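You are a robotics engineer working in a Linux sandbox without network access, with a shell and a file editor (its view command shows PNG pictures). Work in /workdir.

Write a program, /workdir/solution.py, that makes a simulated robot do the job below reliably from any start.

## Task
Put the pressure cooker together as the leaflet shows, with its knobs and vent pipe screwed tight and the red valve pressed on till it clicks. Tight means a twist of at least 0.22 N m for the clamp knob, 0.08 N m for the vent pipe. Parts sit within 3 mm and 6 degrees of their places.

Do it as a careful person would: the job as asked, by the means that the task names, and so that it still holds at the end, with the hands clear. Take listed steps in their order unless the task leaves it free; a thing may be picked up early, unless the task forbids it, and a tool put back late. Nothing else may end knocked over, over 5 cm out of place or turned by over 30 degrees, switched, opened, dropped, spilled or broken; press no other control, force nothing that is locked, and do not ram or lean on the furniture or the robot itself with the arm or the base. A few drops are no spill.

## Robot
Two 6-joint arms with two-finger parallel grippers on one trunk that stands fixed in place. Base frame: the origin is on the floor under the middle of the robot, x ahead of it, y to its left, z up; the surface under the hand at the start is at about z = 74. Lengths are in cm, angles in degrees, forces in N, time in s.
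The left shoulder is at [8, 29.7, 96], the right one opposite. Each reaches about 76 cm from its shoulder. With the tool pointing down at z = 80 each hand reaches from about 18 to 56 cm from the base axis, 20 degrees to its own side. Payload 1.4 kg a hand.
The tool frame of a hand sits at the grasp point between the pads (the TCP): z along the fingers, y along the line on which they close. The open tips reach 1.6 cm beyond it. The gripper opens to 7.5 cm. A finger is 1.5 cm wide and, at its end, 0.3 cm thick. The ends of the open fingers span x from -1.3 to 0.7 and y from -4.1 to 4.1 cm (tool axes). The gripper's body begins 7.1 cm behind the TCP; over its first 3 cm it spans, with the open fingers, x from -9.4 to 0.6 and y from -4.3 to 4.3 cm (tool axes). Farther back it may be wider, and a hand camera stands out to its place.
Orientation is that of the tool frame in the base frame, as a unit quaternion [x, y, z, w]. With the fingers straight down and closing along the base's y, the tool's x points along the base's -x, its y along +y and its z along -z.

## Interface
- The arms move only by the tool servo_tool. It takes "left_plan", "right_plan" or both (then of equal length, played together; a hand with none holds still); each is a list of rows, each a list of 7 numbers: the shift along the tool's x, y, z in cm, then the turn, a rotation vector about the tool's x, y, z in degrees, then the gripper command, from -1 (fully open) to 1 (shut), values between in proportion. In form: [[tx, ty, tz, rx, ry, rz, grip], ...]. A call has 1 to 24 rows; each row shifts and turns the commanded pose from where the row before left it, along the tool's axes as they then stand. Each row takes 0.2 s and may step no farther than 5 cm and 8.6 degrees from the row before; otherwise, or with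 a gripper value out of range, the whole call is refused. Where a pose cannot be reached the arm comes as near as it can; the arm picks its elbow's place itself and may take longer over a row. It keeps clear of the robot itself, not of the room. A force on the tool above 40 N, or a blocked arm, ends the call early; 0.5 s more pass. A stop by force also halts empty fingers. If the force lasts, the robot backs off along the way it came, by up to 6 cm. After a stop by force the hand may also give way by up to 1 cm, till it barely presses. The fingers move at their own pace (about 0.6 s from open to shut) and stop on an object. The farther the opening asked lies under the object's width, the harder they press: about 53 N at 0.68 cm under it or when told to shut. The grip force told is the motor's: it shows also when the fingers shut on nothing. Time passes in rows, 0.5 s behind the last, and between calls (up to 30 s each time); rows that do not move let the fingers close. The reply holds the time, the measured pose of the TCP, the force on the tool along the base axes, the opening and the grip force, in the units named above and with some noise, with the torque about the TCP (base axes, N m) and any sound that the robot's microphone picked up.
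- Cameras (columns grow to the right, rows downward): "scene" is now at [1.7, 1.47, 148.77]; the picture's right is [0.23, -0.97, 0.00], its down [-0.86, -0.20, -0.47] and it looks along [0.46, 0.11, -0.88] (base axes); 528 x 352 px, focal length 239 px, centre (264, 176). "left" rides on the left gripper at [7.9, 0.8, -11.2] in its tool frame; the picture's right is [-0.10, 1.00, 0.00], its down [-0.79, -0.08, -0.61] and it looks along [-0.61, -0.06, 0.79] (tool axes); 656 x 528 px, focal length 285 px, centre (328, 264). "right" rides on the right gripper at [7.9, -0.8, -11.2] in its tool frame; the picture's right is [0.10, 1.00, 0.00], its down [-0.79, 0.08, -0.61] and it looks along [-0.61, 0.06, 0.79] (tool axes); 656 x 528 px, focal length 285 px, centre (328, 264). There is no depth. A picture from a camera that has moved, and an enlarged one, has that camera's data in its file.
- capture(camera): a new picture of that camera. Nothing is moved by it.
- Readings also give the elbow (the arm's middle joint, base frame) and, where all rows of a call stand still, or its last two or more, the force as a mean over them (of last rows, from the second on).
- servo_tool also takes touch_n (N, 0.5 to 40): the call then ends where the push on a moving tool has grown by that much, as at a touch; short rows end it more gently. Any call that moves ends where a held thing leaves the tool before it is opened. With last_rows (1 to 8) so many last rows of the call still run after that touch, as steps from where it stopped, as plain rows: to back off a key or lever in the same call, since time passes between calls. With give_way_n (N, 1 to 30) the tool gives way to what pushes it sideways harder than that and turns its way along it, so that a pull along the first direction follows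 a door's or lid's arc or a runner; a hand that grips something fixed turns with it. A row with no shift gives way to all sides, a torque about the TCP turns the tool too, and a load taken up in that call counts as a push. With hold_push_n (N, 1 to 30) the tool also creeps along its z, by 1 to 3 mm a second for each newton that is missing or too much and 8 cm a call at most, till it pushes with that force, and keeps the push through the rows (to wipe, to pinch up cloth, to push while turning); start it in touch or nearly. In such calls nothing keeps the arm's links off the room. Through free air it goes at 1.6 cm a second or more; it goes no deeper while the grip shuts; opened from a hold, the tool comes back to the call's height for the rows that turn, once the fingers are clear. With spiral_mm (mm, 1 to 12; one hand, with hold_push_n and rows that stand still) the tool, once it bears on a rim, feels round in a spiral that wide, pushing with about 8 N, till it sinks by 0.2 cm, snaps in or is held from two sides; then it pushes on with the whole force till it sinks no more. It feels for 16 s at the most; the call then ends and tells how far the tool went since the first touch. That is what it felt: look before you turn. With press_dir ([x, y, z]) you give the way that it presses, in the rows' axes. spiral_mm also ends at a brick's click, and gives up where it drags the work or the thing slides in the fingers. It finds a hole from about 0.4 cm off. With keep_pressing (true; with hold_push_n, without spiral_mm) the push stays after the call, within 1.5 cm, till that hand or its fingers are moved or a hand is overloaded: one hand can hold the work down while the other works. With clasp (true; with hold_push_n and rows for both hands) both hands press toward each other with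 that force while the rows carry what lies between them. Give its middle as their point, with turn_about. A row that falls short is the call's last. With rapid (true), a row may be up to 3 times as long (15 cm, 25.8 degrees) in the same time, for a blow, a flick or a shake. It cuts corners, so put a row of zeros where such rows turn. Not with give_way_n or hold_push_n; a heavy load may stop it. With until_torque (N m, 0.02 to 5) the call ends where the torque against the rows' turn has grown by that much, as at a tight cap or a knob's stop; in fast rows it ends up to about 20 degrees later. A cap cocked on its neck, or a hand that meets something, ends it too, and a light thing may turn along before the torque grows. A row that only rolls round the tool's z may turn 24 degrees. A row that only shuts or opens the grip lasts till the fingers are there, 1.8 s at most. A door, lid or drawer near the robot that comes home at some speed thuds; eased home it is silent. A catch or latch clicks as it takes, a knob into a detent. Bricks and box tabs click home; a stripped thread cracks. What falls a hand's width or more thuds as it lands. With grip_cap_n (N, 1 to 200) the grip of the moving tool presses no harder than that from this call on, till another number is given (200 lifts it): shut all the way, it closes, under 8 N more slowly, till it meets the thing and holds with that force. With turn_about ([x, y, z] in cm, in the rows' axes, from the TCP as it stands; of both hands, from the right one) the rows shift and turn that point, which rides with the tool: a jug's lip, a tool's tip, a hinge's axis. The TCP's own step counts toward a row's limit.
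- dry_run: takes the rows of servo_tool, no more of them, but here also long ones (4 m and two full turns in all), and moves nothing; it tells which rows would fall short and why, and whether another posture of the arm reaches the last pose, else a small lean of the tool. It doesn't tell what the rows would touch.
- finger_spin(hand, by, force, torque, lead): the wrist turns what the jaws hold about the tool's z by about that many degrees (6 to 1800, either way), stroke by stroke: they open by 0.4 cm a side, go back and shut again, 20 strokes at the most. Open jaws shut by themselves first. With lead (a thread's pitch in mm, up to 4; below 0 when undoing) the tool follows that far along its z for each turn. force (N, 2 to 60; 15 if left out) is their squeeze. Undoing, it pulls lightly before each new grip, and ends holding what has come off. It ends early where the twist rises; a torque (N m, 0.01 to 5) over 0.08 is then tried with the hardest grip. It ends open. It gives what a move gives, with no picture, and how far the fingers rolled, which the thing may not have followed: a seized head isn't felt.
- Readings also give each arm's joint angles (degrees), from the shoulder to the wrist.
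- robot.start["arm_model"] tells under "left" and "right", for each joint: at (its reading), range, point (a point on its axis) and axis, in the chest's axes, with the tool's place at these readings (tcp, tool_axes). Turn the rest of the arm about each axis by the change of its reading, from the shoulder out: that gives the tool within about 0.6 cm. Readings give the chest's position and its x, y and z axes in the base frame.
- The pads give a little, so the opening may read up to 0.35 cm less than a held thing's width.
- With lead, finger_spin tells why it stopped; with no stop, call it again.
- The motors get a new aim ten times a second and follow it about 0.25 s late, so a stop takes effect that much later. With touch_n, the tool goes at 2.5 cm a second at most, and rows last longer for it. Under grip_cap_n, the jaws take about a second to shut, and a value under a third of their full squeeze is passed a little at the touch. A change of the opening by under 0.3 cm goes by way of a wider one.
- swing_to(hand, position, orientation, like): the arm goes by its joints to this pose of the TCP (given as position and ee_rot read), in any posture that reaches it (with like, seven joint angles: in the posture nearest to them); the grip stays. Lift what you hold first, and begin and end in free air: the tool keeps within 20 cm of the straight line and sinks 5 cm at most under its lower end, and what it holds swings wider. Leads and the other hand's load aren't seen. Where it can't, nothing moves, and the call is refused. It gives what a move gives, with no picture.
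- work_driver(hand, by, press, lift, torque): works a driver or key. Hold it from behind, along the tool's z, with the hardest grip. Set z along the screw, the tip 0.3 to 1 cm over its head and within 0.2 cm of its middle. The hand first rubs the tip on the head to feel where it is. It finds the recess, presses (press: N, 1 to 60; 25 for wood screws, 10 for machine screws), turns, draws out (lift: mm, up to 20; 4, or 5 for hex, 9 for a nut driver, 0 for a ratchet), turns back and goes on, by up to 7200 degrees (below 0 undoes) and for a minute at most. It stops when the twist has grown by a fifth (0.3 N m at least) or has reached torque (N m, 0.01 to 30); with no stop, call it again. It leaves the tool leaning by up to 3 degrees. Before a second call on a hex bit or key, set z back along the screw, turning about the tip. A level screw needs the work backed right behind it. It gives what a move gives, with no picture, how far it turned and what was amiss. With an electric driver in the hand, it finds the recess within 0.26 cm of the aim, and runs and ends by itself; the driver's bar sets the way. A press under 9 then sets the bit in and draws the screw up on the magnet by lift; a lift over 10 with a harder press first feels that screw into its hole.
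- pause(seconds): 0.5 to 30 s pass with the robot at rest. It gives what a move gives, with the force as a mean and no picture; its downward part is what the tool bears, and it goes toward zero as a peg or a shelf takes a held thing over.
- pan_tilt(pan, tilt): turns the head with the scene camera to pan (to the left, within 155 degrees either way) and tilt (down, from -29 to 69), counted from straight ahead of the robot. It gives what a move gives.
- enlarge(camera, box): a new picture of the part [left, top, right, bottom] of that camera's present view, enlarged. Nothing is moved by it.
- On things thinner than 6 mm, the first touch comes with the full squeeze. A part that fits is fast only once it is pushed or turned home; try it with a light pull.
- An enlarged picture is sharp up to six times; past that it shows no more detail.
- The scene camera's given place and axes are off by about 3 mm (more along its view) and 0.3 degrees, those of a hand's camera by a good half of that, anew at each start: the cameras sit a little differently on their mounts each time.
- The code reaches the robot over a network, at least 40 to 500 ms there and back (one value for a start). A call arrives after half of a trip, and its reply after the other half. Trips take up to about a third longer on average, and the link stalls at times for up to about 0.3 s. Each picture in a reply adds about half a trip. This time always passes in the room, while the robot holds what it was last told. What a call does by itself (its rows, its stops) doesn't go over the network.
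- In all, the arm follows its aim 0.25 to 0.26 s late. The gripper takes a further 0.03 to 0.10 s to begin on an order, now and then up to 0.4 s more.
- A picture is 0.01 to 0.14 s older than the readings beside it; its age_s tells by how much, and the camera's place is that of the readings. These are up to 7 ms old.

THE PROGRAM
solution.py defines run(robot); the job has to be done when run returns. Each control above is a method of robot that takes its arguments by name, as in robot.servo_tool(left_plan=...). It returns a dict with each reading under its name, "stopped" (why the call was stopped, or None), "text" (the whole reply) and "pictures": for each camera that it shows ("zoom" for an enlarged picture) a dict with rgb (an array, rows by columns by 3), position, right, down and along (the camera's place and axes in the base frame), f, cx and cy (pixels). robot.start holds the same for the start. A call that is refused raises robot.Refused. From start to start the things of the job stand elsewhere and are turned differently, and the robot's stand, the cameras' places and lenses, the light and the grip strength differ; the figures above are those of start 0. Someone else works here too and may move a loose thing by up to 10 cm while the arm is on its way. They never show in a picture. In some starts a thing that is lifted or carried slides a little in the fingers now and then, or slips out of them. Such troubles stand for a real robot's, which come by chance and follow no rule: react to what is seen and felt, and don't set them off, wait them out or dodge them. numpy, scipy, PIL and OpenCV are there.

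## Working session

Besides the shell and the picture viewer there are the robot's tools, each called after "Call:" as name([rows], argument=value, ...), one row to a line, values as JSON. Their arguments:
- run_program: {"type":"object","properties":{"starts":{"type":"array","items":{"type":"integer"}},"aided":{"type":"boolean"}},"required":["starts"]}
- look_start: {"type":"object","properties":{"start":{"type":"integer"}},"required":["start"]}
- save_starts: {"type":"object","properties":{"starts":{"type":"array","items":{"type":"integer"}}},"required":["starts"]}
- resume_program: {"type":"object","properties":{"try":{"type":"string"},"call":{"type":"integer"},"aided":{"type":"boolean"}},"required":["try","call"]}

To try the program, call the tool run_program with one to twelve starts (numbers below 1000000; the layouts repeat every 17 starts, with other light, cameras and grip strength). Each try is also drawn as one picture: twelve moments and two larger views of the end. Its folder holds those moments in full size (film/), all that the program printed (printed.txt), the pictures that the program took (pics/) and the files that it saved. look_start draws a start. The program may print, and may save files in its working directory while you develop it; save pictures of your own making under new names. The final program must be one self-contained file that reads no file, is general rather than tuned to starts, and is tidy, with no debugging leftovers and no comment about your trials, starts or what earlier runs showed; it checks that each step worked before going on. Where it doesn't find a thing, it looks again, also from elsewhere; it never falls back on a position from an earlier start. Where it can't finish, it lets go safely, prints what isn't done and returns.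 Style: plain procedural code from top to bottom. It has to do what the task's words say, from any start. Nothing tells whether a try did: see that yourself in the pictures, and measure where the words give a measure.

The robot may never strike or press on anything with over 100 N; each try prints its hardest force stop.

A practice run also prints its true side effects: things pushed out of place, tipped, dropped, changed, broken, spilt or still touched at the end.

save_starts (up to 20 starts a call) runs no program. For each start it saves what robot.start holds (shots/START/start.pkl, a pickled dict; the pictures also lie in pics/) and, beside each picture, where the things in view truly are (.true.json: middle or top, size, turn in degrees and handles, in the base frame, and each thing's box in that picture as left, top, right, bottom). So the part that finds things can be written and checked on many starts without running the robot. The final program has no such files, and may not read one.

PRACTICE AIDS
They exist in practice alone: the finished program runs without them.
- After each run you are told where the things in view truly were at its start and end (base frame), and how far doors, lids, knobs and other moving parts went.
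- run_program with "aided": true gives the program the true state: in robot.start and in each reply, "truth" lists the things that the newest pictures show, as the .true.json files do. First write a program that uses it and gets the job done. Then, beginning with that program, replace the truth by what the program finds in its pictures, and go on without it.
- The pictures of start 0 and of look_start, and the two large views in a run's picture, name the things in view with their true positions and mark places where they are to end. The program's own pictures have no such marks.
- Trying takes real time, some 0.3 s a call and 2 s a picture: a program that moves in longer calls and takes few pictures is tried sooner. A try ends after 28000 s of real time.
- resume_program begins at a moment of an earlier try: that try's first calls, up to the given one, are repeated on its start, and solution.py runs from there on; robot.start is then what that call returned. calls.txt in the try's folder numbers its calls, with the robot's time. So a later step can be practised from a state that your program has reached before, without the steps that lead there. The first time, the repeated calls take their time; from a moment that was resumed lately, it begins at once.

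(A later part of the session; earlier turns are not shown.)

Call:
resume_program(try="019_start2", call=600, aided=true)

```text
start 2: the program crashed; ended at 904 s after 48 calls; force stops 0; side effects: cooker lid is still touched; picture: runs/021_start2/film.png
truly, at the start (base frame, cm): pressure cooker pot middle [55.0, 1.6, 81.5], turned -90.0 degrees; steamer basket middle [44.0, -20.4, 79.1], turned -90.0 degrees; sealing ring middle [60.5, -32.4, 76.4], turned -90.0 degrees; pressure cooker lid middle [59.5, 30.1, 77.9], turned -90.0 degrees; pressure weight middle [38.3, 36.4, 76.6], turned -122.0 degrees; clamp knob middle [40.0, 43.3, 76.5], turned 18.0 degrees; clamp knob middle [36.3, 21.4, 76.5], turned 50.0 degrees; vent pipe middle [39.4, 15.5, 77.2], turned -22.0 degrees; safety valve middle [37.5, 11.6, 76.1], turned 140.0 degrees; draining board middle [53.0, -0.4, 75.0], turned -90.0 degrees
truly, at the end (base frame, cm): pressure cooker pot middle [51.5, 8.7, 81.5], turned -143.0 degrees; pressure cooker lid middle [51.6, 8.7, 87.6], turned -143.0 degrees; clamp knob middle [59.8, 15.0, 87.3], turned -74.0 degrees; clamp knob middle [43.2, 2.4, 87.3], turned -85.0 degrees; vent pipe middle [54.2, 5.2, 89.3], turned -73.0 degrees; safety valve middle [39.0, 9.0, 76.1], turned 146.0 degrees; draining board middle [53.0, -0.4, 75.0], turned -90.0 degrees; cooker leaflet middle [84.2, -4.5, 87.3], turned -90.0 degrees
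, 81.5], -103.0), ('pipe', [54.4, 5.7, 89.3], -30.0)]
[624 884s] -12.0 hand -1.4 aim -0.7 F [ 0.9 -1.7  2.6] T [ 0.01 -0.07  0.4 ] grip 57.0 [(' pot', [50.1, 6.6, 81.5], -103.0), ('pipe', [54.4, 5.7, 89.3], -34.0)]
[626 885s] -16.0 hand -5.2 aim -4.7 F [-0.6  0.1 -0.3] T [-0.06 -0.08  0.36] grip 57.0 [(' pot', [50.2, 6.7, 81.5], -106.0), ('pipe', [54.5, 5.6, 89.3], -37.0)]
[628 887s] -20.0 hand -9.6 aim -8.6 F [ 0.9 -1.4  1.1] T [-0.05 -0.09  0.43] grip 56.4 [(' pot', [50.3, 7.0, 81.5], -111.0), ('pipe', [54.5, 5.5, 89.3], -42.0)]
[630 889s] -24.0 hand -13.4 aim -12.6 F [-2.7  1.   0.1] T [ 0.03 -0.13  0.41] grip 56.7 [(' pot', [50.4, 7.2, 81.5], -115.0), ('pipe', [54.4, 5.5, 89.3], -45.0)]
[632 890s] -28.0 hand -17.4 aim -16.6 F [-2.4  1.  -1.1] T [ 0.09 -0.14  0.4 ] grip 56.8 [(' pot', [50.5, 7.4, 81.5], -119.0), ('pipe', [54.4, 5.4, 89.3], -50.0)]
[634 892s] -32.0 hand -21.4 aim -20.6 F [ 1.3 -1.6  1.7] T [0.   0.01 0.33] grip 57.4 [(' pot', [50.7, 7.7, 81.5], -123.0), ('pipe', [54.4, 5.4, 89.3], -53.0)]
[636 894s] -36.0 hand -25.6 aim -24.6 F [-3.   1.1  0.7] T [ 0.04 -0.17  0.35] grip 57.2 [(' pot', [50.8, 7.9, 81.5], -127.0), ('pipe', [54.4, 5.3, 89.3], -58.0)]
[638 896s] -40.0 hand -29.2 aim -28.6 F [ 1.9 -1.9  0.9] T [-0.01  0.07  0.36] grip 56.9 [(' pot', [51.0, 8.2, 81.5], -130.0), ('pipe', [54.4, 5.4, 89.3], -61.0)]
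[640 897s] -44.0 hand -33.8 aim -32.6 F [-2.3  1.1 -0.4] T [ 0.01 -0.13  0.29] grip 57.1 [(' pot', [51.2, 8.4, 81.5], -135.0), ('pipe', [54.4, 5.4, 89.3], -66.0)]
[642 899s] -48.0 hand -36.9 aim -36.6 F [ 1.  -1.5  1.9] T [0.02 0.02 0.39] grip 57.5 [(' pot', [51.3, 8.5, 81.5], -138.0), ('pipe', [54.4, 5.2, 89.3], -69.0)]
[644 901s] -52.0 hand -41.7 aim -40.6 F [-2.7  0.4 -0.5] T [ 0.   -0.04  0.36] grip 57.1 [(' pot', [51.5, 8.7, 81.5], -143.0), ('pipe', [54.2, 5.2, 89.3], -74.0)]
[648 904s] look FAIL 8 hand [-0.03  0.02 -0.05] [-0.    0.09  0.11] pot:0.00/4(0.15) lid:0.16/594(0.15) knob:0.07/93(0.42) knob:0.00/75(0.56) vent:0.84/200(0.56) board:0.71/75
Traceback (most recent call last):
  File "solution.py", line 1306, in run
    take_hold(job, R, k, a, lean)
    ~~~~~~~~~^^^^^^^^^^^^^^^^^^^^
  File "solution.py", line 1094, in take_hold
    raise Lost(thing)
<run_path>.Lost: <<run_path>.Thing object at 0x7ff255943890>
```

```bash
cd /workdir && grep -v "look OK" $(ls -d runs/*/ | tail -1)printed.txt | cut -c1-200
```

```text
[601 863s] pipe hand -49.2 aim -46.1 F [1.8 1.5 1.5] T [-0.05  0.12 -0.1 ] grip 57.1 [(' pot', [50.1, 6.6, 81.5], -102.0), ('pipe', [54.4, 5.8, 89.3], -24.0)]
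25.0 7.5 -45.0
[604 867s] travel [53.71  5.71 94.02] via 0 lack 0.0
[617 878s] === CHECKPOINT body0
[618 878s] 0 hand 7.9 aim 10.8 F [-2.3  1.6  0.6] T [-0.01 -0.01  0.05] grip 56.6 [(' pot', [50.1, 6.6, 81.5], -103.0), ('pipe', [54.4, 5.7, 89.3], -24.0)]
[620 880s] -4.0 hand 5.5 aim 7.2 F [ 1.7 -0.5  2.9] T [-0.12 -0.02  0.15] grip 57.1 [(' pot', [50.1, 6.6, 81.5], -103.0), ('pipe', [54.4, 5.7, 89.3], -26.0)]
[622 882s] -8.0 hand 1.6 aim 3.3 F [-0.7 -0.5  0.7] T [-0.12  0.    0.15] grip 57.8 [(' pot', [50.1, 6.6, 81.5], -103.0), ('pipe', [54.4, 5.7, 89.3], -30.0)]
[624 884s] -12.0 hand -1.4 aim -0.7 F [ 0.9 -1.7  2.6] T [ 0.01 -0.07  0.4 ] grip 57.0 [(' pot', [50.1, 6.6, 81.5], -103.0), ('pipe', [54.4, 5.7, 89.3], -34.0)]
[626 885s] -16.0 hand -5.2 aim -4.7 F [-0.6  0.1 -0.3] T [-0.06 -0.08  0.36] grip 57.0 [(' pot', [50.2, 6.7, 81.5], -106.0), ('pipe', [54.5, 5.6, 89.3], -37.0)]
[628 887s] -20.0 hand -9.6 aim -8.6 F [ 0.9 -1.4  1.1] T [-0.05 -0.09  0.43] grip 56.4 [(' pot', [50.3, 7.0, 81.5], -111.0), ('pipe', [54.5, 5.5, 89.3], -42.0)]
[630 889s] -24.0 hand -13.4 aim -12.6 F [-2.7  1.   0.1] T [ 0.03 -0.13  0.41] grip 56.7 [(' pot', [50.4, 7.2, 81.5], -115.0), ('pipe', [54.4, 5.5, 89.3], -45.0)]
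[632 890s] -28.0 hand -17.4 aim -16.6 F [-2.4  1.  -1.1] T [ 0.09 -0.14  0.4 ] grip 56.8 [(' pot', [50.5, 7.4, 81.5], -119.0), ('pipe', [54.4, 5.4, 89.3], -50.0)]
[634 892s] -32.0 hand -21.4 aim -20.6 F [ 1.3 -1.6  1.7] T [0.   0.01 0.33] grip 57.4 [(' pot', [50.7, 7.7, 81.5], -123.0), ('pipe', [54.4, 5.4, 89.3], -53.0)]
[636 894s] -36.0 hand -25.6 aim -24.6 F [-3.   1.1  0.7] T [ 0.04 -0.17  0.35] grip 57.2 [(' pot', [50.8, 7.9, 81.5], -127.0), ('pipe', [54.4, 5.3, 89.3], -58.0)]
[638 896s] -40.0 hand -29.2 aim -28.6 F [ 1.9 -1.9  0.9] T [-0.01  0.07  0.36] grip 56.9 [(' pot', [51.0, 8.2, 81.5], -130.0), ('pipe', [54.4, 5.4, 89.3], -61.0)]
[640 897s] -44.0 hand -33.8 aim -32.6 F [-2.3  1.1 -0.4] T [ 0.01 -0.13  0.29] grip 57.1 [(' pot', [51.2, 8.4, 81.5], -135.0), ('pipe', [54.4, 5.4, 89.3], -66.0)]
[642 899s] -48.0 hand -36.9 aim -36.6 F [ 1.  -1.5  1.9] T [0.02 0.02 0.39] grip 57.5 [(' pot', [51.3, 8.5, 81.5], -138.0), ('pipe', [54.4, 5.2, 89.3], -69.0)]
[644 901s] -52.0 hand -41.7 aim -40.6 F [-2.7  0.4 -0.5] T [ 0.   -0.04  0.36] grip 57.1 [(' pot', [51.5, 8.7, 81.5], -143.0), ('pipe', [54.2, 5.2, 89.3], -74.0)]
[648 904s] look FAIL 8 hand [-0.03  0.02 -0.05] [-0.    0.09  0.11] pot:0.00/4(0.15) lid:0.16/594(0.15) knob:0.07/93(0.42) knob:0.00/75(0.56) vent:0.84/200(0.56) board:0.71/75
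Traceback (most recent call last):
  File "solution.py", line 1306, in run
    take_hold(job, R, k, a, lean)
    ~~~~~~~~~^^^^^^^^^^^^^^^^^^^^
  File "solution.py", line 1094, in take_hold
    raise Lost(thing)
<run_path>.Lost: <<run_path>.Thing object at 0x7ff255943890>
```

```bash
cd /workdir && ls && wc -l src/*.py exp/*.py && cat src/a_geom.py src/b_models.py
```

```text
build.py
cal1.py
exp
geo.py
lib.py
mont.py
pics
resume.txt
runs
shots
showlog.py
solution.py
src
start0
tab.py
   107 src/a_geom.py
   149 src/b_models.py
   224 src/c_vision.py
   239 src/d_arm.py
    87 src/dv.py
   162 src/e_look.py
    42 src/exp_base.py
   168 src/f_hand.py
   100 src/g_screw.py
    53 src/h_steps.py
    36 src/kin0.py
    28 src/models_dev.py
    86 src/y_dev.py
     1 src/z_main.py
    90 exp/bundle.py
    35 exp/m1.py
    26 exp/m2.py
    17 exp/p2.py
    25 exp/p3.py
    20 exp/replay.py
    33 exp/s1.py
    35 exp/s2.py
    27 exp/s3.py
    31 exp/s4.py
    23 exp/s5.py
    29 exp/t_bias.py
    42 exp/t_fing.py
    15 exp/t_plan.py
    10 exp/t_seat.py
    17 exp/t_str.py
  1957 total
"""Assembles the pressure cooker: basket, ring, lid, clamp knobs, vent pipe, valve, weight.

Lengths are in cm and angles in degrees unless a name says otherwise.  Poses are 4x4 matrices.
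Things are found by fitting the edges of simple solid models to the camera pictures.
"""
from functools import lru_cache
from types import SimpleNamespace

import cv2
import numpy as np
from scipy.spatial.transform import Rotation

UP = np.array([0.0, 0.0, 1.0])


# ---------------------------------------------------------------- geometry

def unit(v):
    v = np.asarray(v, float)
    return v / (np.linalg.norm(v, axis=-1, keepdims=True) + 1e-12)


def norm(v):
    return float(np.linalg.norm(v))


def wrap(angle, period=360):
    return (angle + period / 2) % period - period / 2


def heading(v):
    return float(np.degrees(np.arctan2(v[1], v[0])))


def toward(angle):
    return np.array([np.cos(np.radians(angle)), np.sin(np.radians(angle)), 0.0])


def angle_between(a, b):
    return float(np.degrees(np.arccos(np.clip(unit(a) @ unit(b), -1, 1))))


def rot(vector):
    """Rotation matrix of a rotation vector in degrees."""
    return cv2.Rodrigues(np.radians(np.asarray(vector, float)))[0]


def rotvec(matrix):
    return Rotation.from_matrix(matrix[:3, :3]).as_rotvec(degrees=True)


def turn_onto(a, b):
    """The shortest rotation vector that takes direction a to direction b."""
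    axis = np.cross(a, b)
    return unit(axis if norm(axis) > 1e-9 else [1, 0, 0]) * angle_between(a, b)


def pose(position=(0, 0, 0), rotation=None):
    T = np.eye(4)
    T[:3, 3] = position
    if rotation is not None:
        T[:3, :3] = rotation
    return T


def level_pose(position, yaw=0.0):
    return pose(position, rot([0, 0, yaw]))


def tool_pose(position, yaw, lean):
    """Fingers down and closing level, leaning by `lean` so that they point out towards `yaw`."""
    return pose(position, rot([0, 0, yaw]) @ rot([0, -lean, 0]) @ np.diag([-1.0, 1.0, -1.0]))


def inv(T):
    return pose(-T[:3, :3].T @ T[:3, 3], T[:3, :3].T)


def apply(T, points):
    return np.asarray(points, float) @ T[:3, :3].T + T[:3, 3]


def shifted(T, shift):
    return pose(T[:3, 3] + shift, T[:3, :3])


def turned(T, vector, about=None):
    about = T[:3, 3] if about is None else np.asarray(about, float)
    R = rot(vector)
    return pose(about + R @ (T[:3, 3] - about), R @ T[:3, :3])


def twisted(T, twist):
    """A pose shifted by the first three numbers and turned by the last three (radians)."""
    return shifted(turned(T, np.degrees(twist[3:])), twist[:3])


def twist_between(A, B):
    return np.r_[B[:3, 3] - A[:3, 3], np.radians(rotvec(B @ inv(A)))]


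def blend(A, B, t):
    return twisted(A, t * twist_between(A, B))


def lean_of(T):
    return angle_between(T[:3, 2], UP)


# ---------------------------------------------------------------- models of the things

TABLE_Z, BOARD_Z, SLAT_Z = 74.0, 75.2, 76.0
BOARD_HALF = np.array([17.0, 44.0])
TABLE_MARGIN = 4.0                      # the table's front edge lies this far before the board's
STUD_Y, STUD_TOP = 10.38, 12.54          # in the pot's frame: origin under its middle, studs on y
BASKET_SEAT, RING_SEAT, LID_SEAT = 0.5, 9.48, 9.68
PIN_X, PIN_TOP, DOME_Z, LUG_TOP = 4.41, 3.4, 2.35, 1.06   # in the lid's frame: brass stud on +x
RING_RADIUS = 8.2
SIDES = (-1, 1)


def make_shape(profiles=(), circles=(), walls=(), lines=(), blocks=(), plates=()):
    """A solid of turned profiles (x, y, [(r, z)...]) and boxes (middle, half size, rounding).

    Circles (x, y, r, z), the contours of walls (x, y, r, low, high) and of blocks, and lines are
    the edges looked for in pictures.  Plates only hide and stand in the way.
    """
    cones = [(x, y, r0, z0, r1, z1 + 0.004 * (z1 == z0)) for x, y, profile in profiles
             for (r0, z0), (r1, z1) in zip(profile, profile[1:])]
    blocks, plates = ([(np.array(m, float), np.array(h, float), r) for m, h, r in boxes]
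                      for boxes in (blocks, plates))
    skin = [middle + half * np.array(corner) - half
            for middle, half, _ in blocks + plates for corner in np.ndindex(3, 3, 3)]
    skin += [(x + r * np.cos(a), y + r * np.sin(a), z) for x, y, profile in profiles
             for r, z in profile for a in np.linspace(0, 2 * np.pi, 7 + int(3 * r))[1:]]
    return SimpleNamespace(cones=np.array(cones, float).reshape(-1, 6), circles=list(circles),
                           walls=list(walls), lines=list(lines), blocks=blocks, plates=plates,
                           skin=np.array(skin), size=np.linalg.norm(skin, axis=1).max(),
                           middle=(np.min(skin, 0) + np.max(skin, 0))[2] / 2 * UP)


def round_shape(profile, circles, walls=()):
    return make_shape([(0, 0, profile)], [(0, 0, *c) for c in circles], [(0, 0, *w) for w in walls])


SHAPES = {
    "board": make_shape(blocks=[((0, 0, -0.6), (*BOARD_HALF, 0.6), 0.2)]),
    "pot": make_shape(
        profiles=[(0, 0, [(0, 0), (7.96, 0), (7.96, 8.93), (9.07, 8.93), (9.07, 9.84), (8.9, 9.84),
                          (8.7, 9.46), (7.68, 9.46), (7.68, 0.3), (0, 0.3)])]
        + [(0, s * STUD_Y, [(0.38, 9.4), (0.38, 12.45), (0.31, STUD_TOP), (0, STUD_TOP)]) for s in SIDES],
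        circles=[(0, 0, 9.07, 9.84), (0, 0, 7.68, 9.47), (0, 0, 9.07, 8.93)]
        + [(0, s * STUD_Y, 0.31, STUD_TOP) for s in SIDES],
        walls=[(0, 0, 9.07, 8.93, 9.84), (0, 0, 7.96, 1, 8.9)]
        + [(0, s * STUD_Y, 0.38, 9.5, 12.45) for s in SIDES],
        blocks=[((0, s * 10.39, 8.82), (1.58, 1.58, 0.57), 0.27) for s in SIDES]
        + [((0, s * 10.32, 6.2), (2.35, 2.42, 0.61), 0.41) for s in SIDES]),
    "lid": make_shape(
        profiles=[(0, 0, [(0, 0), (7.4, 0), (7.4, 0.55), (8.84, 0.55), (8.84, 1.1), (7.9, 1.1),
                          (6.8, 1.9), (5, 2.32), (0.88, 2.37), (0.88, 3.5), (1.59, 3.98),
                          (1.59, 5.2), (1.3, 5.5), (0, 5.5)])]
        + [(s * PIN_X, 0, [(0.28, 2.3), (0.28, 3.2), (0.2, 3.3), (0, 3.3)]) for s in SIDES],
        circles=[(0, 0, 8.84, 1.1), (0, 0, 8.84, 0.55), (0, 0, 7.9, 1.12), (0, 0, 1.59, 3.98),
                 (0, 0, 1.3, 5.5), (0, 0, 0.88, 2.39), (PIN_X, 0, 0.2, 3.47), (-PIN_X, 0, 0.32, 3.31)]
        + [(0, s * STUD_Y, 0.53, LUG_TOP) for s in SIDES],
        walls=[(0, 0, 1.59, 3.98, 5.2), (0, 0, 0.88, 2.4, 3.5),
               (PIN_X, 0, 0.29, 2.4, 3.3), (-PIN_X, 0, 0.38, 2.4, 3.15)],
        lines=[((-1.56, 11.94 * s, z), (1.56, 11.94 * s, z)) for s in SIDES for z in (0.55, LUG_TOP)]
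        + [((1.56 * t, 9 * s, z), (1.56 * t, 11.94 * s, z))
           for s in SIDES for t in SIDES for z in (0.55, LUG_TOP)],
        plates=[((0, s * 10.27, 0.8), (1.56, 1.67, 0.25), 0) for s in SIDES]),
    "basket": round_shape(
        [(0, 0), (7.2, 0), (7.2, 4.8), (7, 4.8), (7, 0.3), (0.35, 0.3), (0.35, 6), (1.1, 6),
         (1.1, 7.6), (0.9, 7.8), (0, 7.8)],
        [(7.2, 4.8), (7, 4.8), (1.1, 6), (0.9, 7.8)], [(1.1, 6, 7.6)]),
    "ring": round_shape(
        [(8.6, 0), (8.6, 0.8), (7.72, 0.8), (7.72, 0), (8.6, 0)],
        [(8.6, 0.8), (7.72, 0.8), (8.6, 0), (7.72, 0)]),
    "knob": round_shape(
        [(0, 0), (0.97, 0), (0.97, 0.77), (1.74, 0.77), (1.74, 2.55), (0, 2.55)],
        [(0.45, 0), (0.97, 0), (1.74, 0.77), (1.74, 2.55), (0.43, 2.55)],
        [(0.97, 0, 0.77), (1.74, 0.77, 2.55)]),
    "vent": round_shape(
        [(0, 0), (1.13, 0), (1.13, 1.57), (0.34, 1.57), (0.34, 3.82), (0.27, 3.92), (0, 3.92)],
        [(0.4, 0), (1.13, 0), (1.13, 1.57), (0.34, 1.58), (0.27, 3.92)],
        [(1.13, 0, 1.57), (0.34, 1.57, 3.82)]),
    "valve": round_shape(
        [(0, 0), (0.88, 0), (0.88, 1.63), (0.71, 1.87), (0, 1.87)],
        [(0.45, 0), (0.88, 0), (0.88, 0.97), (0.88, 1.63), (0.71, 1.87)], [(0.88, 0, 1.63)]),
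    "weight": round_shape(
        [(0, 0), (1.39, 0), (1.39, 2.55), (1.13, 2.87), (0, 2.87)],
        [(0.45, 0), (1.39, 0), (1.39, 1.65), (1.39, 2.55), (1.13, 2.87)], [(1.39, 0, 2.55)]),
}

# Colours, as weights of the logarithms of red, green and blue and the least sum of these.
TINTS = dict(board=((-1, 1, 0), 0.12), ring=((1, -1, 0), 0.42), valve=((1, -1, 0), 0.42),
             vent=((0.5, 0.5, -1), 0.35))

# Where a thing is gripped: the width between the fingers and the height above its foot.
GRIPS = dict(basket=(2.2, 7.0), ring=(0.8, 1.0), lid=(3.1, 4.9), knob=(3.5, 2.0), vent=(2.25, 1.45),
             valve=(1.8, 1.4), weight=(2.75, 1.9))
PIPE_GRIP = (0.7, 3.1)

# The hand, in the tool frame: the middle of the pads, cuts through a finger (z, x from, x to,
# thickness), and the outer and inner outline of an open finger as the hand's camera sees it.
FULL_GAP = 7.5
PAD = np.array([-0.15, 0.0, 0.7])
FINGER_CUTS = np.array([(-5.7, -5.5, 0.7, 2.5), (-2, -2.8, 0.7, 0.9), (0, -1.3, 0.65, 0.5), (1.6, -0.4, 0.4, 0.35)])
FINGER_OUTLINES = (np.array([(0.4, 4.15, 1.5), (0.62, 4.19, 0), (0.7, 4.61, -2), (0.7, 5.52, -4)]),
                   np.array([(-0.51, 3.75, 1.5), (-1.85, 3.75, 0), (-4.51, 3.75, -4.2)]))
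SHAPES["fingers"] = make_shape(
    lines=[(a * [1, s, 1], b * [1, s, 1]) for line in FINGER_OUTLINES for a, b in zip(line, line[1:]) for s in SIDES],
    plates=[((-4.4, 0, -9), (5, 4.3, 2), 0)])


class Thing:
    """A thing in the room: `doubt` is how far it may be from `pose`, `on` what it is mounted on."""

    def __init__(self, kind, where, doubt=0.08):
        self.kind, self.shape, self.pose, self.doubt = kind, SHAPES[kind], where, doubt
        self.width, self.grip_height = GRIPS.get(kind, (0, 0))
        self.on, self.score, self.seen = None, 0.0, 0


def finger_points(gap, side):
    """Points all over a finger, in the tool frame."""
    points = []
    for z in np.r_[-5.7, -4.5, -3.5, np.linspace(-2.6, 1.6, 8)]:
        first, last, thickness = (np.interp(z, FINGER_CUTS[:, 0], column) for column in FINGER_CUTS.T[1:])
        points += [(x, gap / 2, z) for x in (first, last)]
        points += [(x, gap / 2 + thickness, z) for x in np.linspace(first, last, 4)]
    return np.array(points) * [1, side, 1]


@lru_cache(maxsize=64)
def hand_balls(gap):
    """The hand with its camera as rows of (x, y, z, radius) in the tool frame."""
    balls = [(8.6, 0, -12.2, 3.2), (4, 0, -12.5, 1.2), (-4.4, 0, -12, 4), (-4.4, 0, -17, 4)]
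    balls += [(x, y, -8, 1.8) for x in (-1, -4.4, -7.8) for y in np.linspace(-1, 1, 4) * (gap / 2 + 1)]
    return np.array(balls + [(*p, 0) for side in SIDES for p in finger_points(gap, side)], float)


def distance_to(thing, points):
    """Distances from points in the room to a thing's surface."""
    local = apply(inv(thing.pose), points)
    nearest = np.full(len(local), 99.0)
    if len(thing.shape.cones):
        x, y, r0, z0, r1, z1 = thing.shape.cones.T
        r, z = np.hypot(local[:, :1] - x, local[:, 1:2] - y) - r0, local[:, 2:] - z0
        t = np.clip((r * (r1 - r0) + z * (z1 - z0)) / ((r1 - r0) ** 2 + (z1 - z0) ** 2), 0, 1)
        nearest = np.hypot(r - t * (r1 - r0), z - t * (z1 - z0)).min(1)
    for middle, half, _ in thing.shape.blocks + thing.shape.plates:
        beyond = np.abs(local - middle) - half
        nearest = np.minimum(nearest, np.linalg.norm(np.maximum(beyond, 0), axis=1)
                             + np.minimum(beyond.max(1), 0))
    return nearest
```

```bash
cd /workdir && cat src/c_vision.py
```

```text
# ---------------------------------------------------------------- pictures and edge fitting

def make_view(picture):
    """A picture with its camera's pose (x right, y down, z along the view)."""
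    axes = np.array([picture["right"], picture["down"], picture["along"]], float).T
    rgb = np.ascontiguousarray(picture["rgb"])
    return SimpleNamespace(
        rgb=rgb, pose=pose(picture["position"], Rotation.from_matrix(axes).as_matrix()),
        f=float(picture["f"]), centre=np.array([picture["cx"], picture["cy"]], float),
        size=np.array(rgb.shape[1::-1]), hidden=np.zeros(rgb.shape[:2], np.uint8), fine=False,
        smooth=cv2.GaussianBlur(rgb.astype(np.float32) + 12, (0, 0), 0.8))


def project(view, points):
    local = apply(inv(view.pose), points)
    return view.centre + view.f * local[..., :2] / np.maximum(local[..., 2:], 0.05)


def rays(view, pixels):
    flat = (np.asarray(pixels, float) - view.centre) / view.f
    return np.concatenate([flat, np.ones(flat.shape[:-1] + (1,))], -1) @ view.pose[:3, :3].T


def on_level(view, pixels, z):
    eye, way = view.pose[:3, 3], rays(view, pixels)
    return eye + way * (z - eye[2]) / np.minimum(way[..., 2:], -1e-3)


def sample(image, pixels):
    """Interpolated values at an array (rows, columns, 2) of picture points."""
    at = (pixels - 0.5).astype(np.float32)
    return cv2.remap(image, at[..., 0], at[..., 1], cv2.INTER_LINEAR,
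                     borderMode=cv2.BORDER_REPLICATE)


def in_sight(view, points):
    pixels = project(view, points)
    inside = np.all((pixels > 3) & (pixels < view.size - 3), axis=-1)
    column, row = np.moveaxis(np.clip(pixels, 0, view.size - 1).astype(int), -1, 0)
    return inside & (view.hidden[row, column] == 0)


def line_points(a, b, spacing):
    count = int(np.clip(norm(b - a) / spacing, 2, 200))
    return a + (np.arange(count)[:, None] + 0.5) / count * (b - a), np.tile((b - a) / count, (count, 1))


def outline(shape, eye, spacing):
    """A shape's edges and contours as seen from `eye`, in its frame: points, and steps between."""
    pieces = []
    for x, y, radius, z in shape.circles:
        count = int(np.clip(6.3 * radius / spacing, 16, 200))
        a = np.arange(count) * 2 * np.pi / count
        pieces.append((np.c_[x + radius * np.cos(a), y + radius * np.sin(a), 0 * a + z],
                       np.c_[-np.sin(a), np.cos(a), 0 * a] * 2 * np.pi * radius / count))
    for x, y, radius, low, high in shape.walls:
        away = np.hypot(eye[0] - x, eye[1] - y)
        if away > radius * 1.05:
            for side in SIDES:
                angle = heading(eye - [x, y, 0]) + side * np.degrees(np.arccos(radius / away))
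                foot = np.array([x, y, 0]) + radius * toward(angle)
                pieces.append(line_points(foot + low * UP, foot + high * UP, spacing))
    for a, b in shape.lines:
        pieces.append(line_points(np.array(a, float), np.array(b, float), spacing))
    for middle, half, rounding in shape.blocks:
        for k, first, second in np.ndindex(3, 2, 2):
            signs = np.roll([0, 2 * first - 1, 2 * second - 1], k)
            centre, way = middle + signs * (half - rounding), np.eye(3)[k]
            if np.prod((signs * (eye - centre))[signs != 0]) < 0:
                out = unit(np.cross(way, eye - centre))
                centre = centre + rounding * out * np.sign(out @ signs)
                reach = way * (half[k] - rounding)
                pieces.append(line_points(centre - reach, centre + reach, spacing))
    return np.vstack([p[0] for p in pieces]), np.vstack([p[1] for p in pieces])


def covered(shape, points, eye):
    """Which points (in the shape's frame) the shape hides from `eye`."""
    way = eye - points
    start = 0.12 / np.linalg.norm(way, axis=1)[:, None]
    x, y, r0, z0, r1, z1 = shape.cones.T
    px, py, pz = points[:, :1] - x, points[:, 1:2] - y, points[:, 2:]
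    dx, dy, dz = way[:, :1], way[:, 1:2], way[:, 2:]
    slope = (r1 - r0) / (z1 - z0)
    radius, growth = r0 + slope * (pz - z0) - 0.015, slope * dz
    a = dx * dx + dy * dy - growth * growth + 1e-12
    b = px * dx + py * dy - radius * growth
    root = b * b - a * (px * px + py * py - radius * radius)
    hit = np.zeros(len(points), bool)
    for sign in (-1, 1):
        t = (-b + sign * np.sqrt(np.maximum(root, 0))) / a
        part = (pz + t * dz - z0) / (z1 - z0)
        hit |= ((root > 0) & (t > start) & (t < 1) & (part >= 0) & (part <= 1)).any(1)
    for middle, half, rounding in shape.blocks + shape.plates:
        ends = [(middle + s * (half - 0.02 - 0.4 * rounding) - points) / (way + 1e-12) for s in (-1, 1)]
        enter, leave = np.minimum(*ends).max(1), np.maximum(*ends).min(1)
        hit |= (enter < leave) & (leave > start[:, 0]) & (enter < 1)
    return hit


def visible_edges(view, thing, things, pixels_apart=5.0):
    """The points and directions, in the room, of the thing's edges that the view shows."""
    eye = view.pose[:3, 3]
    spacing = 0.6 * pixels_apart * max(norm(thing.pose[:3, 3] - eye), 10) / view.f
    points, steps = outline(thing.shape, apply(inv(thing.pose), eye), spacing)
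    points, steps = apply(thing.pose, points), steps @ thing.pose[:3, :3].T
    lengths = np.linalg.norm(project(view, points + steps) - project(view, points), axis=1)
    marks = np.floor(np.cumsum(np.minimum(lengths / pixels_apart, 1)))
    keep = (np.diff(marks, prepend=0) > 0) & in_sight(view, points)
    points, ways, keep = points[keep], unit(steps[keep]), keep[keep]
    sight = unit(points - eye)
    for other in things:
        offset = other.pose[:3, 3] - eye
        near = keep & (offset @ offset - (sight @ offset) ** 2 < other.shape.size ** 2)
        if near.any() and other.kind != "board":
            back = inv(other.pose)
            keep[near] = ~covered(other.shape, apply(back, points[near]), apply(back, eye))
    return points[keep], ways[keep]


def tinted(kind, colours):
    """From 0 to 1: how far these colours may be those of a thing of that kind."""
    weights, least = TINTS[kind]
    return np.clip((np.log(colours) @ np.float32(weights) - least) / 0.12 + 0.5, 0, 1)


def edge_candidates(view, thing, points, ways, reach):
    """Looks across each model edge; gives its normal, and the offsets and strengths of edges.

    For a coloured thing, only edges with its colour on its own side count.
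    """
    pixels = project(view, points)
    along = unit(project(view, points + 0.01 * ways) - pixels)
    normal = np.c_[-along[:, 1], along[:, 0]]
    core = apply(inv(thing.pose), points) * [1, 1, 0]
    core = apply(thing.pose, unit(core) * RING_RADIUS * (thing.kind == "ring") + thing.shape.middle)
    inward = project(view, points + 0.01 * (core - points)) - pixels
    normal *= np.where((normal * inward).sum(1) < 0, -1, 1)[:, None]
    step = 0.5 if reach < 8 else 1.0
    offsets = np.arange(-int(reach / step) - 2, int(reach / step) + 5) * step
    line = pixels[:, None] + offsets[None, :, None] * normal[:, None]
    profile = sum(sample(view.smooth, line + k * along[:, None]) for k in (-1.5, 0, 1.5)) / 3
    slope = np.linalg.norm(profile[:, 2:-2] - profile[:, :-4], axis=2) / (2 * step)
    before, here, after = slope[:, :-2], slope[:, 1:-1], slope[:, 2:]
    peak = (here >= before) & (here > after)
    bend = np.where(peak, before - 2 * here + after, -1e9)
    strength = peak * np.clip((here / profile[:, 2:-4].mean(2) - 0.03) / 0.12, 0, 1)
    if thing.kind in TINTS:
        strength = strength * tinted(thing.kind, profile[:, 6:] if step < 1 else profile[:, 4:-2])
    return normal, offsets[2:-4] + 0.5 * step * (before - after) / bend, strength


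def freedom(members, shift, turn, axes=None, about=None):
    """Lets views and things move together, with these spreads along and about the axes."""
    axes = np.eye(3) if axes is None else axes[:3, :3]
    basis = np.zeros((6, 6))
    basis[:3, :3], basis[3:, 3:] = axes * np.asarray(shift), axes * np.radians(turn)
    about = members[0].pose[:3, 3] if about is None else about
    return SimpleNamespace(members=members, basis=basis, about=np.array(about, float))


def edge_term(view, thing, things, freedoms, spread):
    """The edge candidates of a thing in a view, and how the freedoms move its edges there."""
    points, ways = visible_edges(view, thing, things, max(5.0, spread))
    if len(points) == 0:
        return thing, np.zeros((0, 6 * len(freedoms))), np.zeros((0, 1)), np.zeros((0, 1))
    normal, offset, strength = edge_candidates(view, thing, points, ways, max(3, 2.3 * spread))
    local = apply(inv(view.pose), points)
    pull = np.c_[normal, -(normal * local[:, :2]).sum(1) / local[:, 2]]
    pull = (pull * view.f / local[:, 2:]) @ view.pose[:3, :3].T
    jacobian = np.zeros((len(points), 6 * len(freedoms)))
    for k, f in enumerate(freedoms):
        sign = any(m is thing for m in f.members) - any(m is view for m in f.members)
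        if sign:
            jacobian[:, 6 * k:6 * k + 6] = sign * np.c_[pull, np.cross(points - f.about, pull)] @ f.basis
    return thing, jacobian, offset, strength


def displace(freedoms, amounts):
    for f, amount in zip(freedoms, amounts.reshape(-1, 6)):
        twist = f.basis @ amount
        for member in f.members:
            member.pose = shifted(turned(member.pose, np.degrees(twist[3:]), f.about), twist[:3])
        f.about = f.about + twist[:3]


def fit_edges(views, things, freedoms, blur, others=(), start=None):
    """Moves things and views within their freedoms till the models' edges meet the pictures'.

    `blur` lists how far (pixels) each round looks.  Each thing gets `score`, the share of its
    visible edges that the pictures bear out, and `seen`, their number.  Gives the fit's merit
    and the covariance left in the freedoms.
    """
    size = 6 * len(freedoms)
    total = np.zeros(size) if start is None else start.copy()
    displace(freedoms, total)
    for spread in blur:
        terms = []
        for view in views:
            if spread < 4 or not view.fine:
                terms += [edge_term(view, thing, [*things, *others], freedoms, spread) for thing in things]
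        step = np.zeros(size)
        for _ in range(6):
            stiffness, force = np.eye(size), -(total + step)
            for thing in things:
                thing.score, thing.seen = 0.0, 0
            for thing, jacobian, offset, strength in terms:
                miss = offset - (jacobian @ step)[:, None]
                weight = strength * np.exp(-0.5 * (miss / spread) ** 2)
                support = weight.sum(1)
                trust = support / (support + 0.15)
                gain = trust * 0.4 / spread ** 2
                stiffness += jacobian.T @ (jacobian * gain[:, None])
                force += jacobian.T @ (gain * (weight * miss).sum(1) / (support + 1e-9))
                thing.score += trust.sum()
                thing.seen += len(trust)
            step += np.linalg.solve(stiffness, force)
        total += step
        displace(freedoms, step)
    for thing in things:
        thing.score /= max(thing.seen, 1)
    return sum(t.score * t.seen for t in things) - 0.5 * total @ total, np.linalg.inv(stiffness)
```

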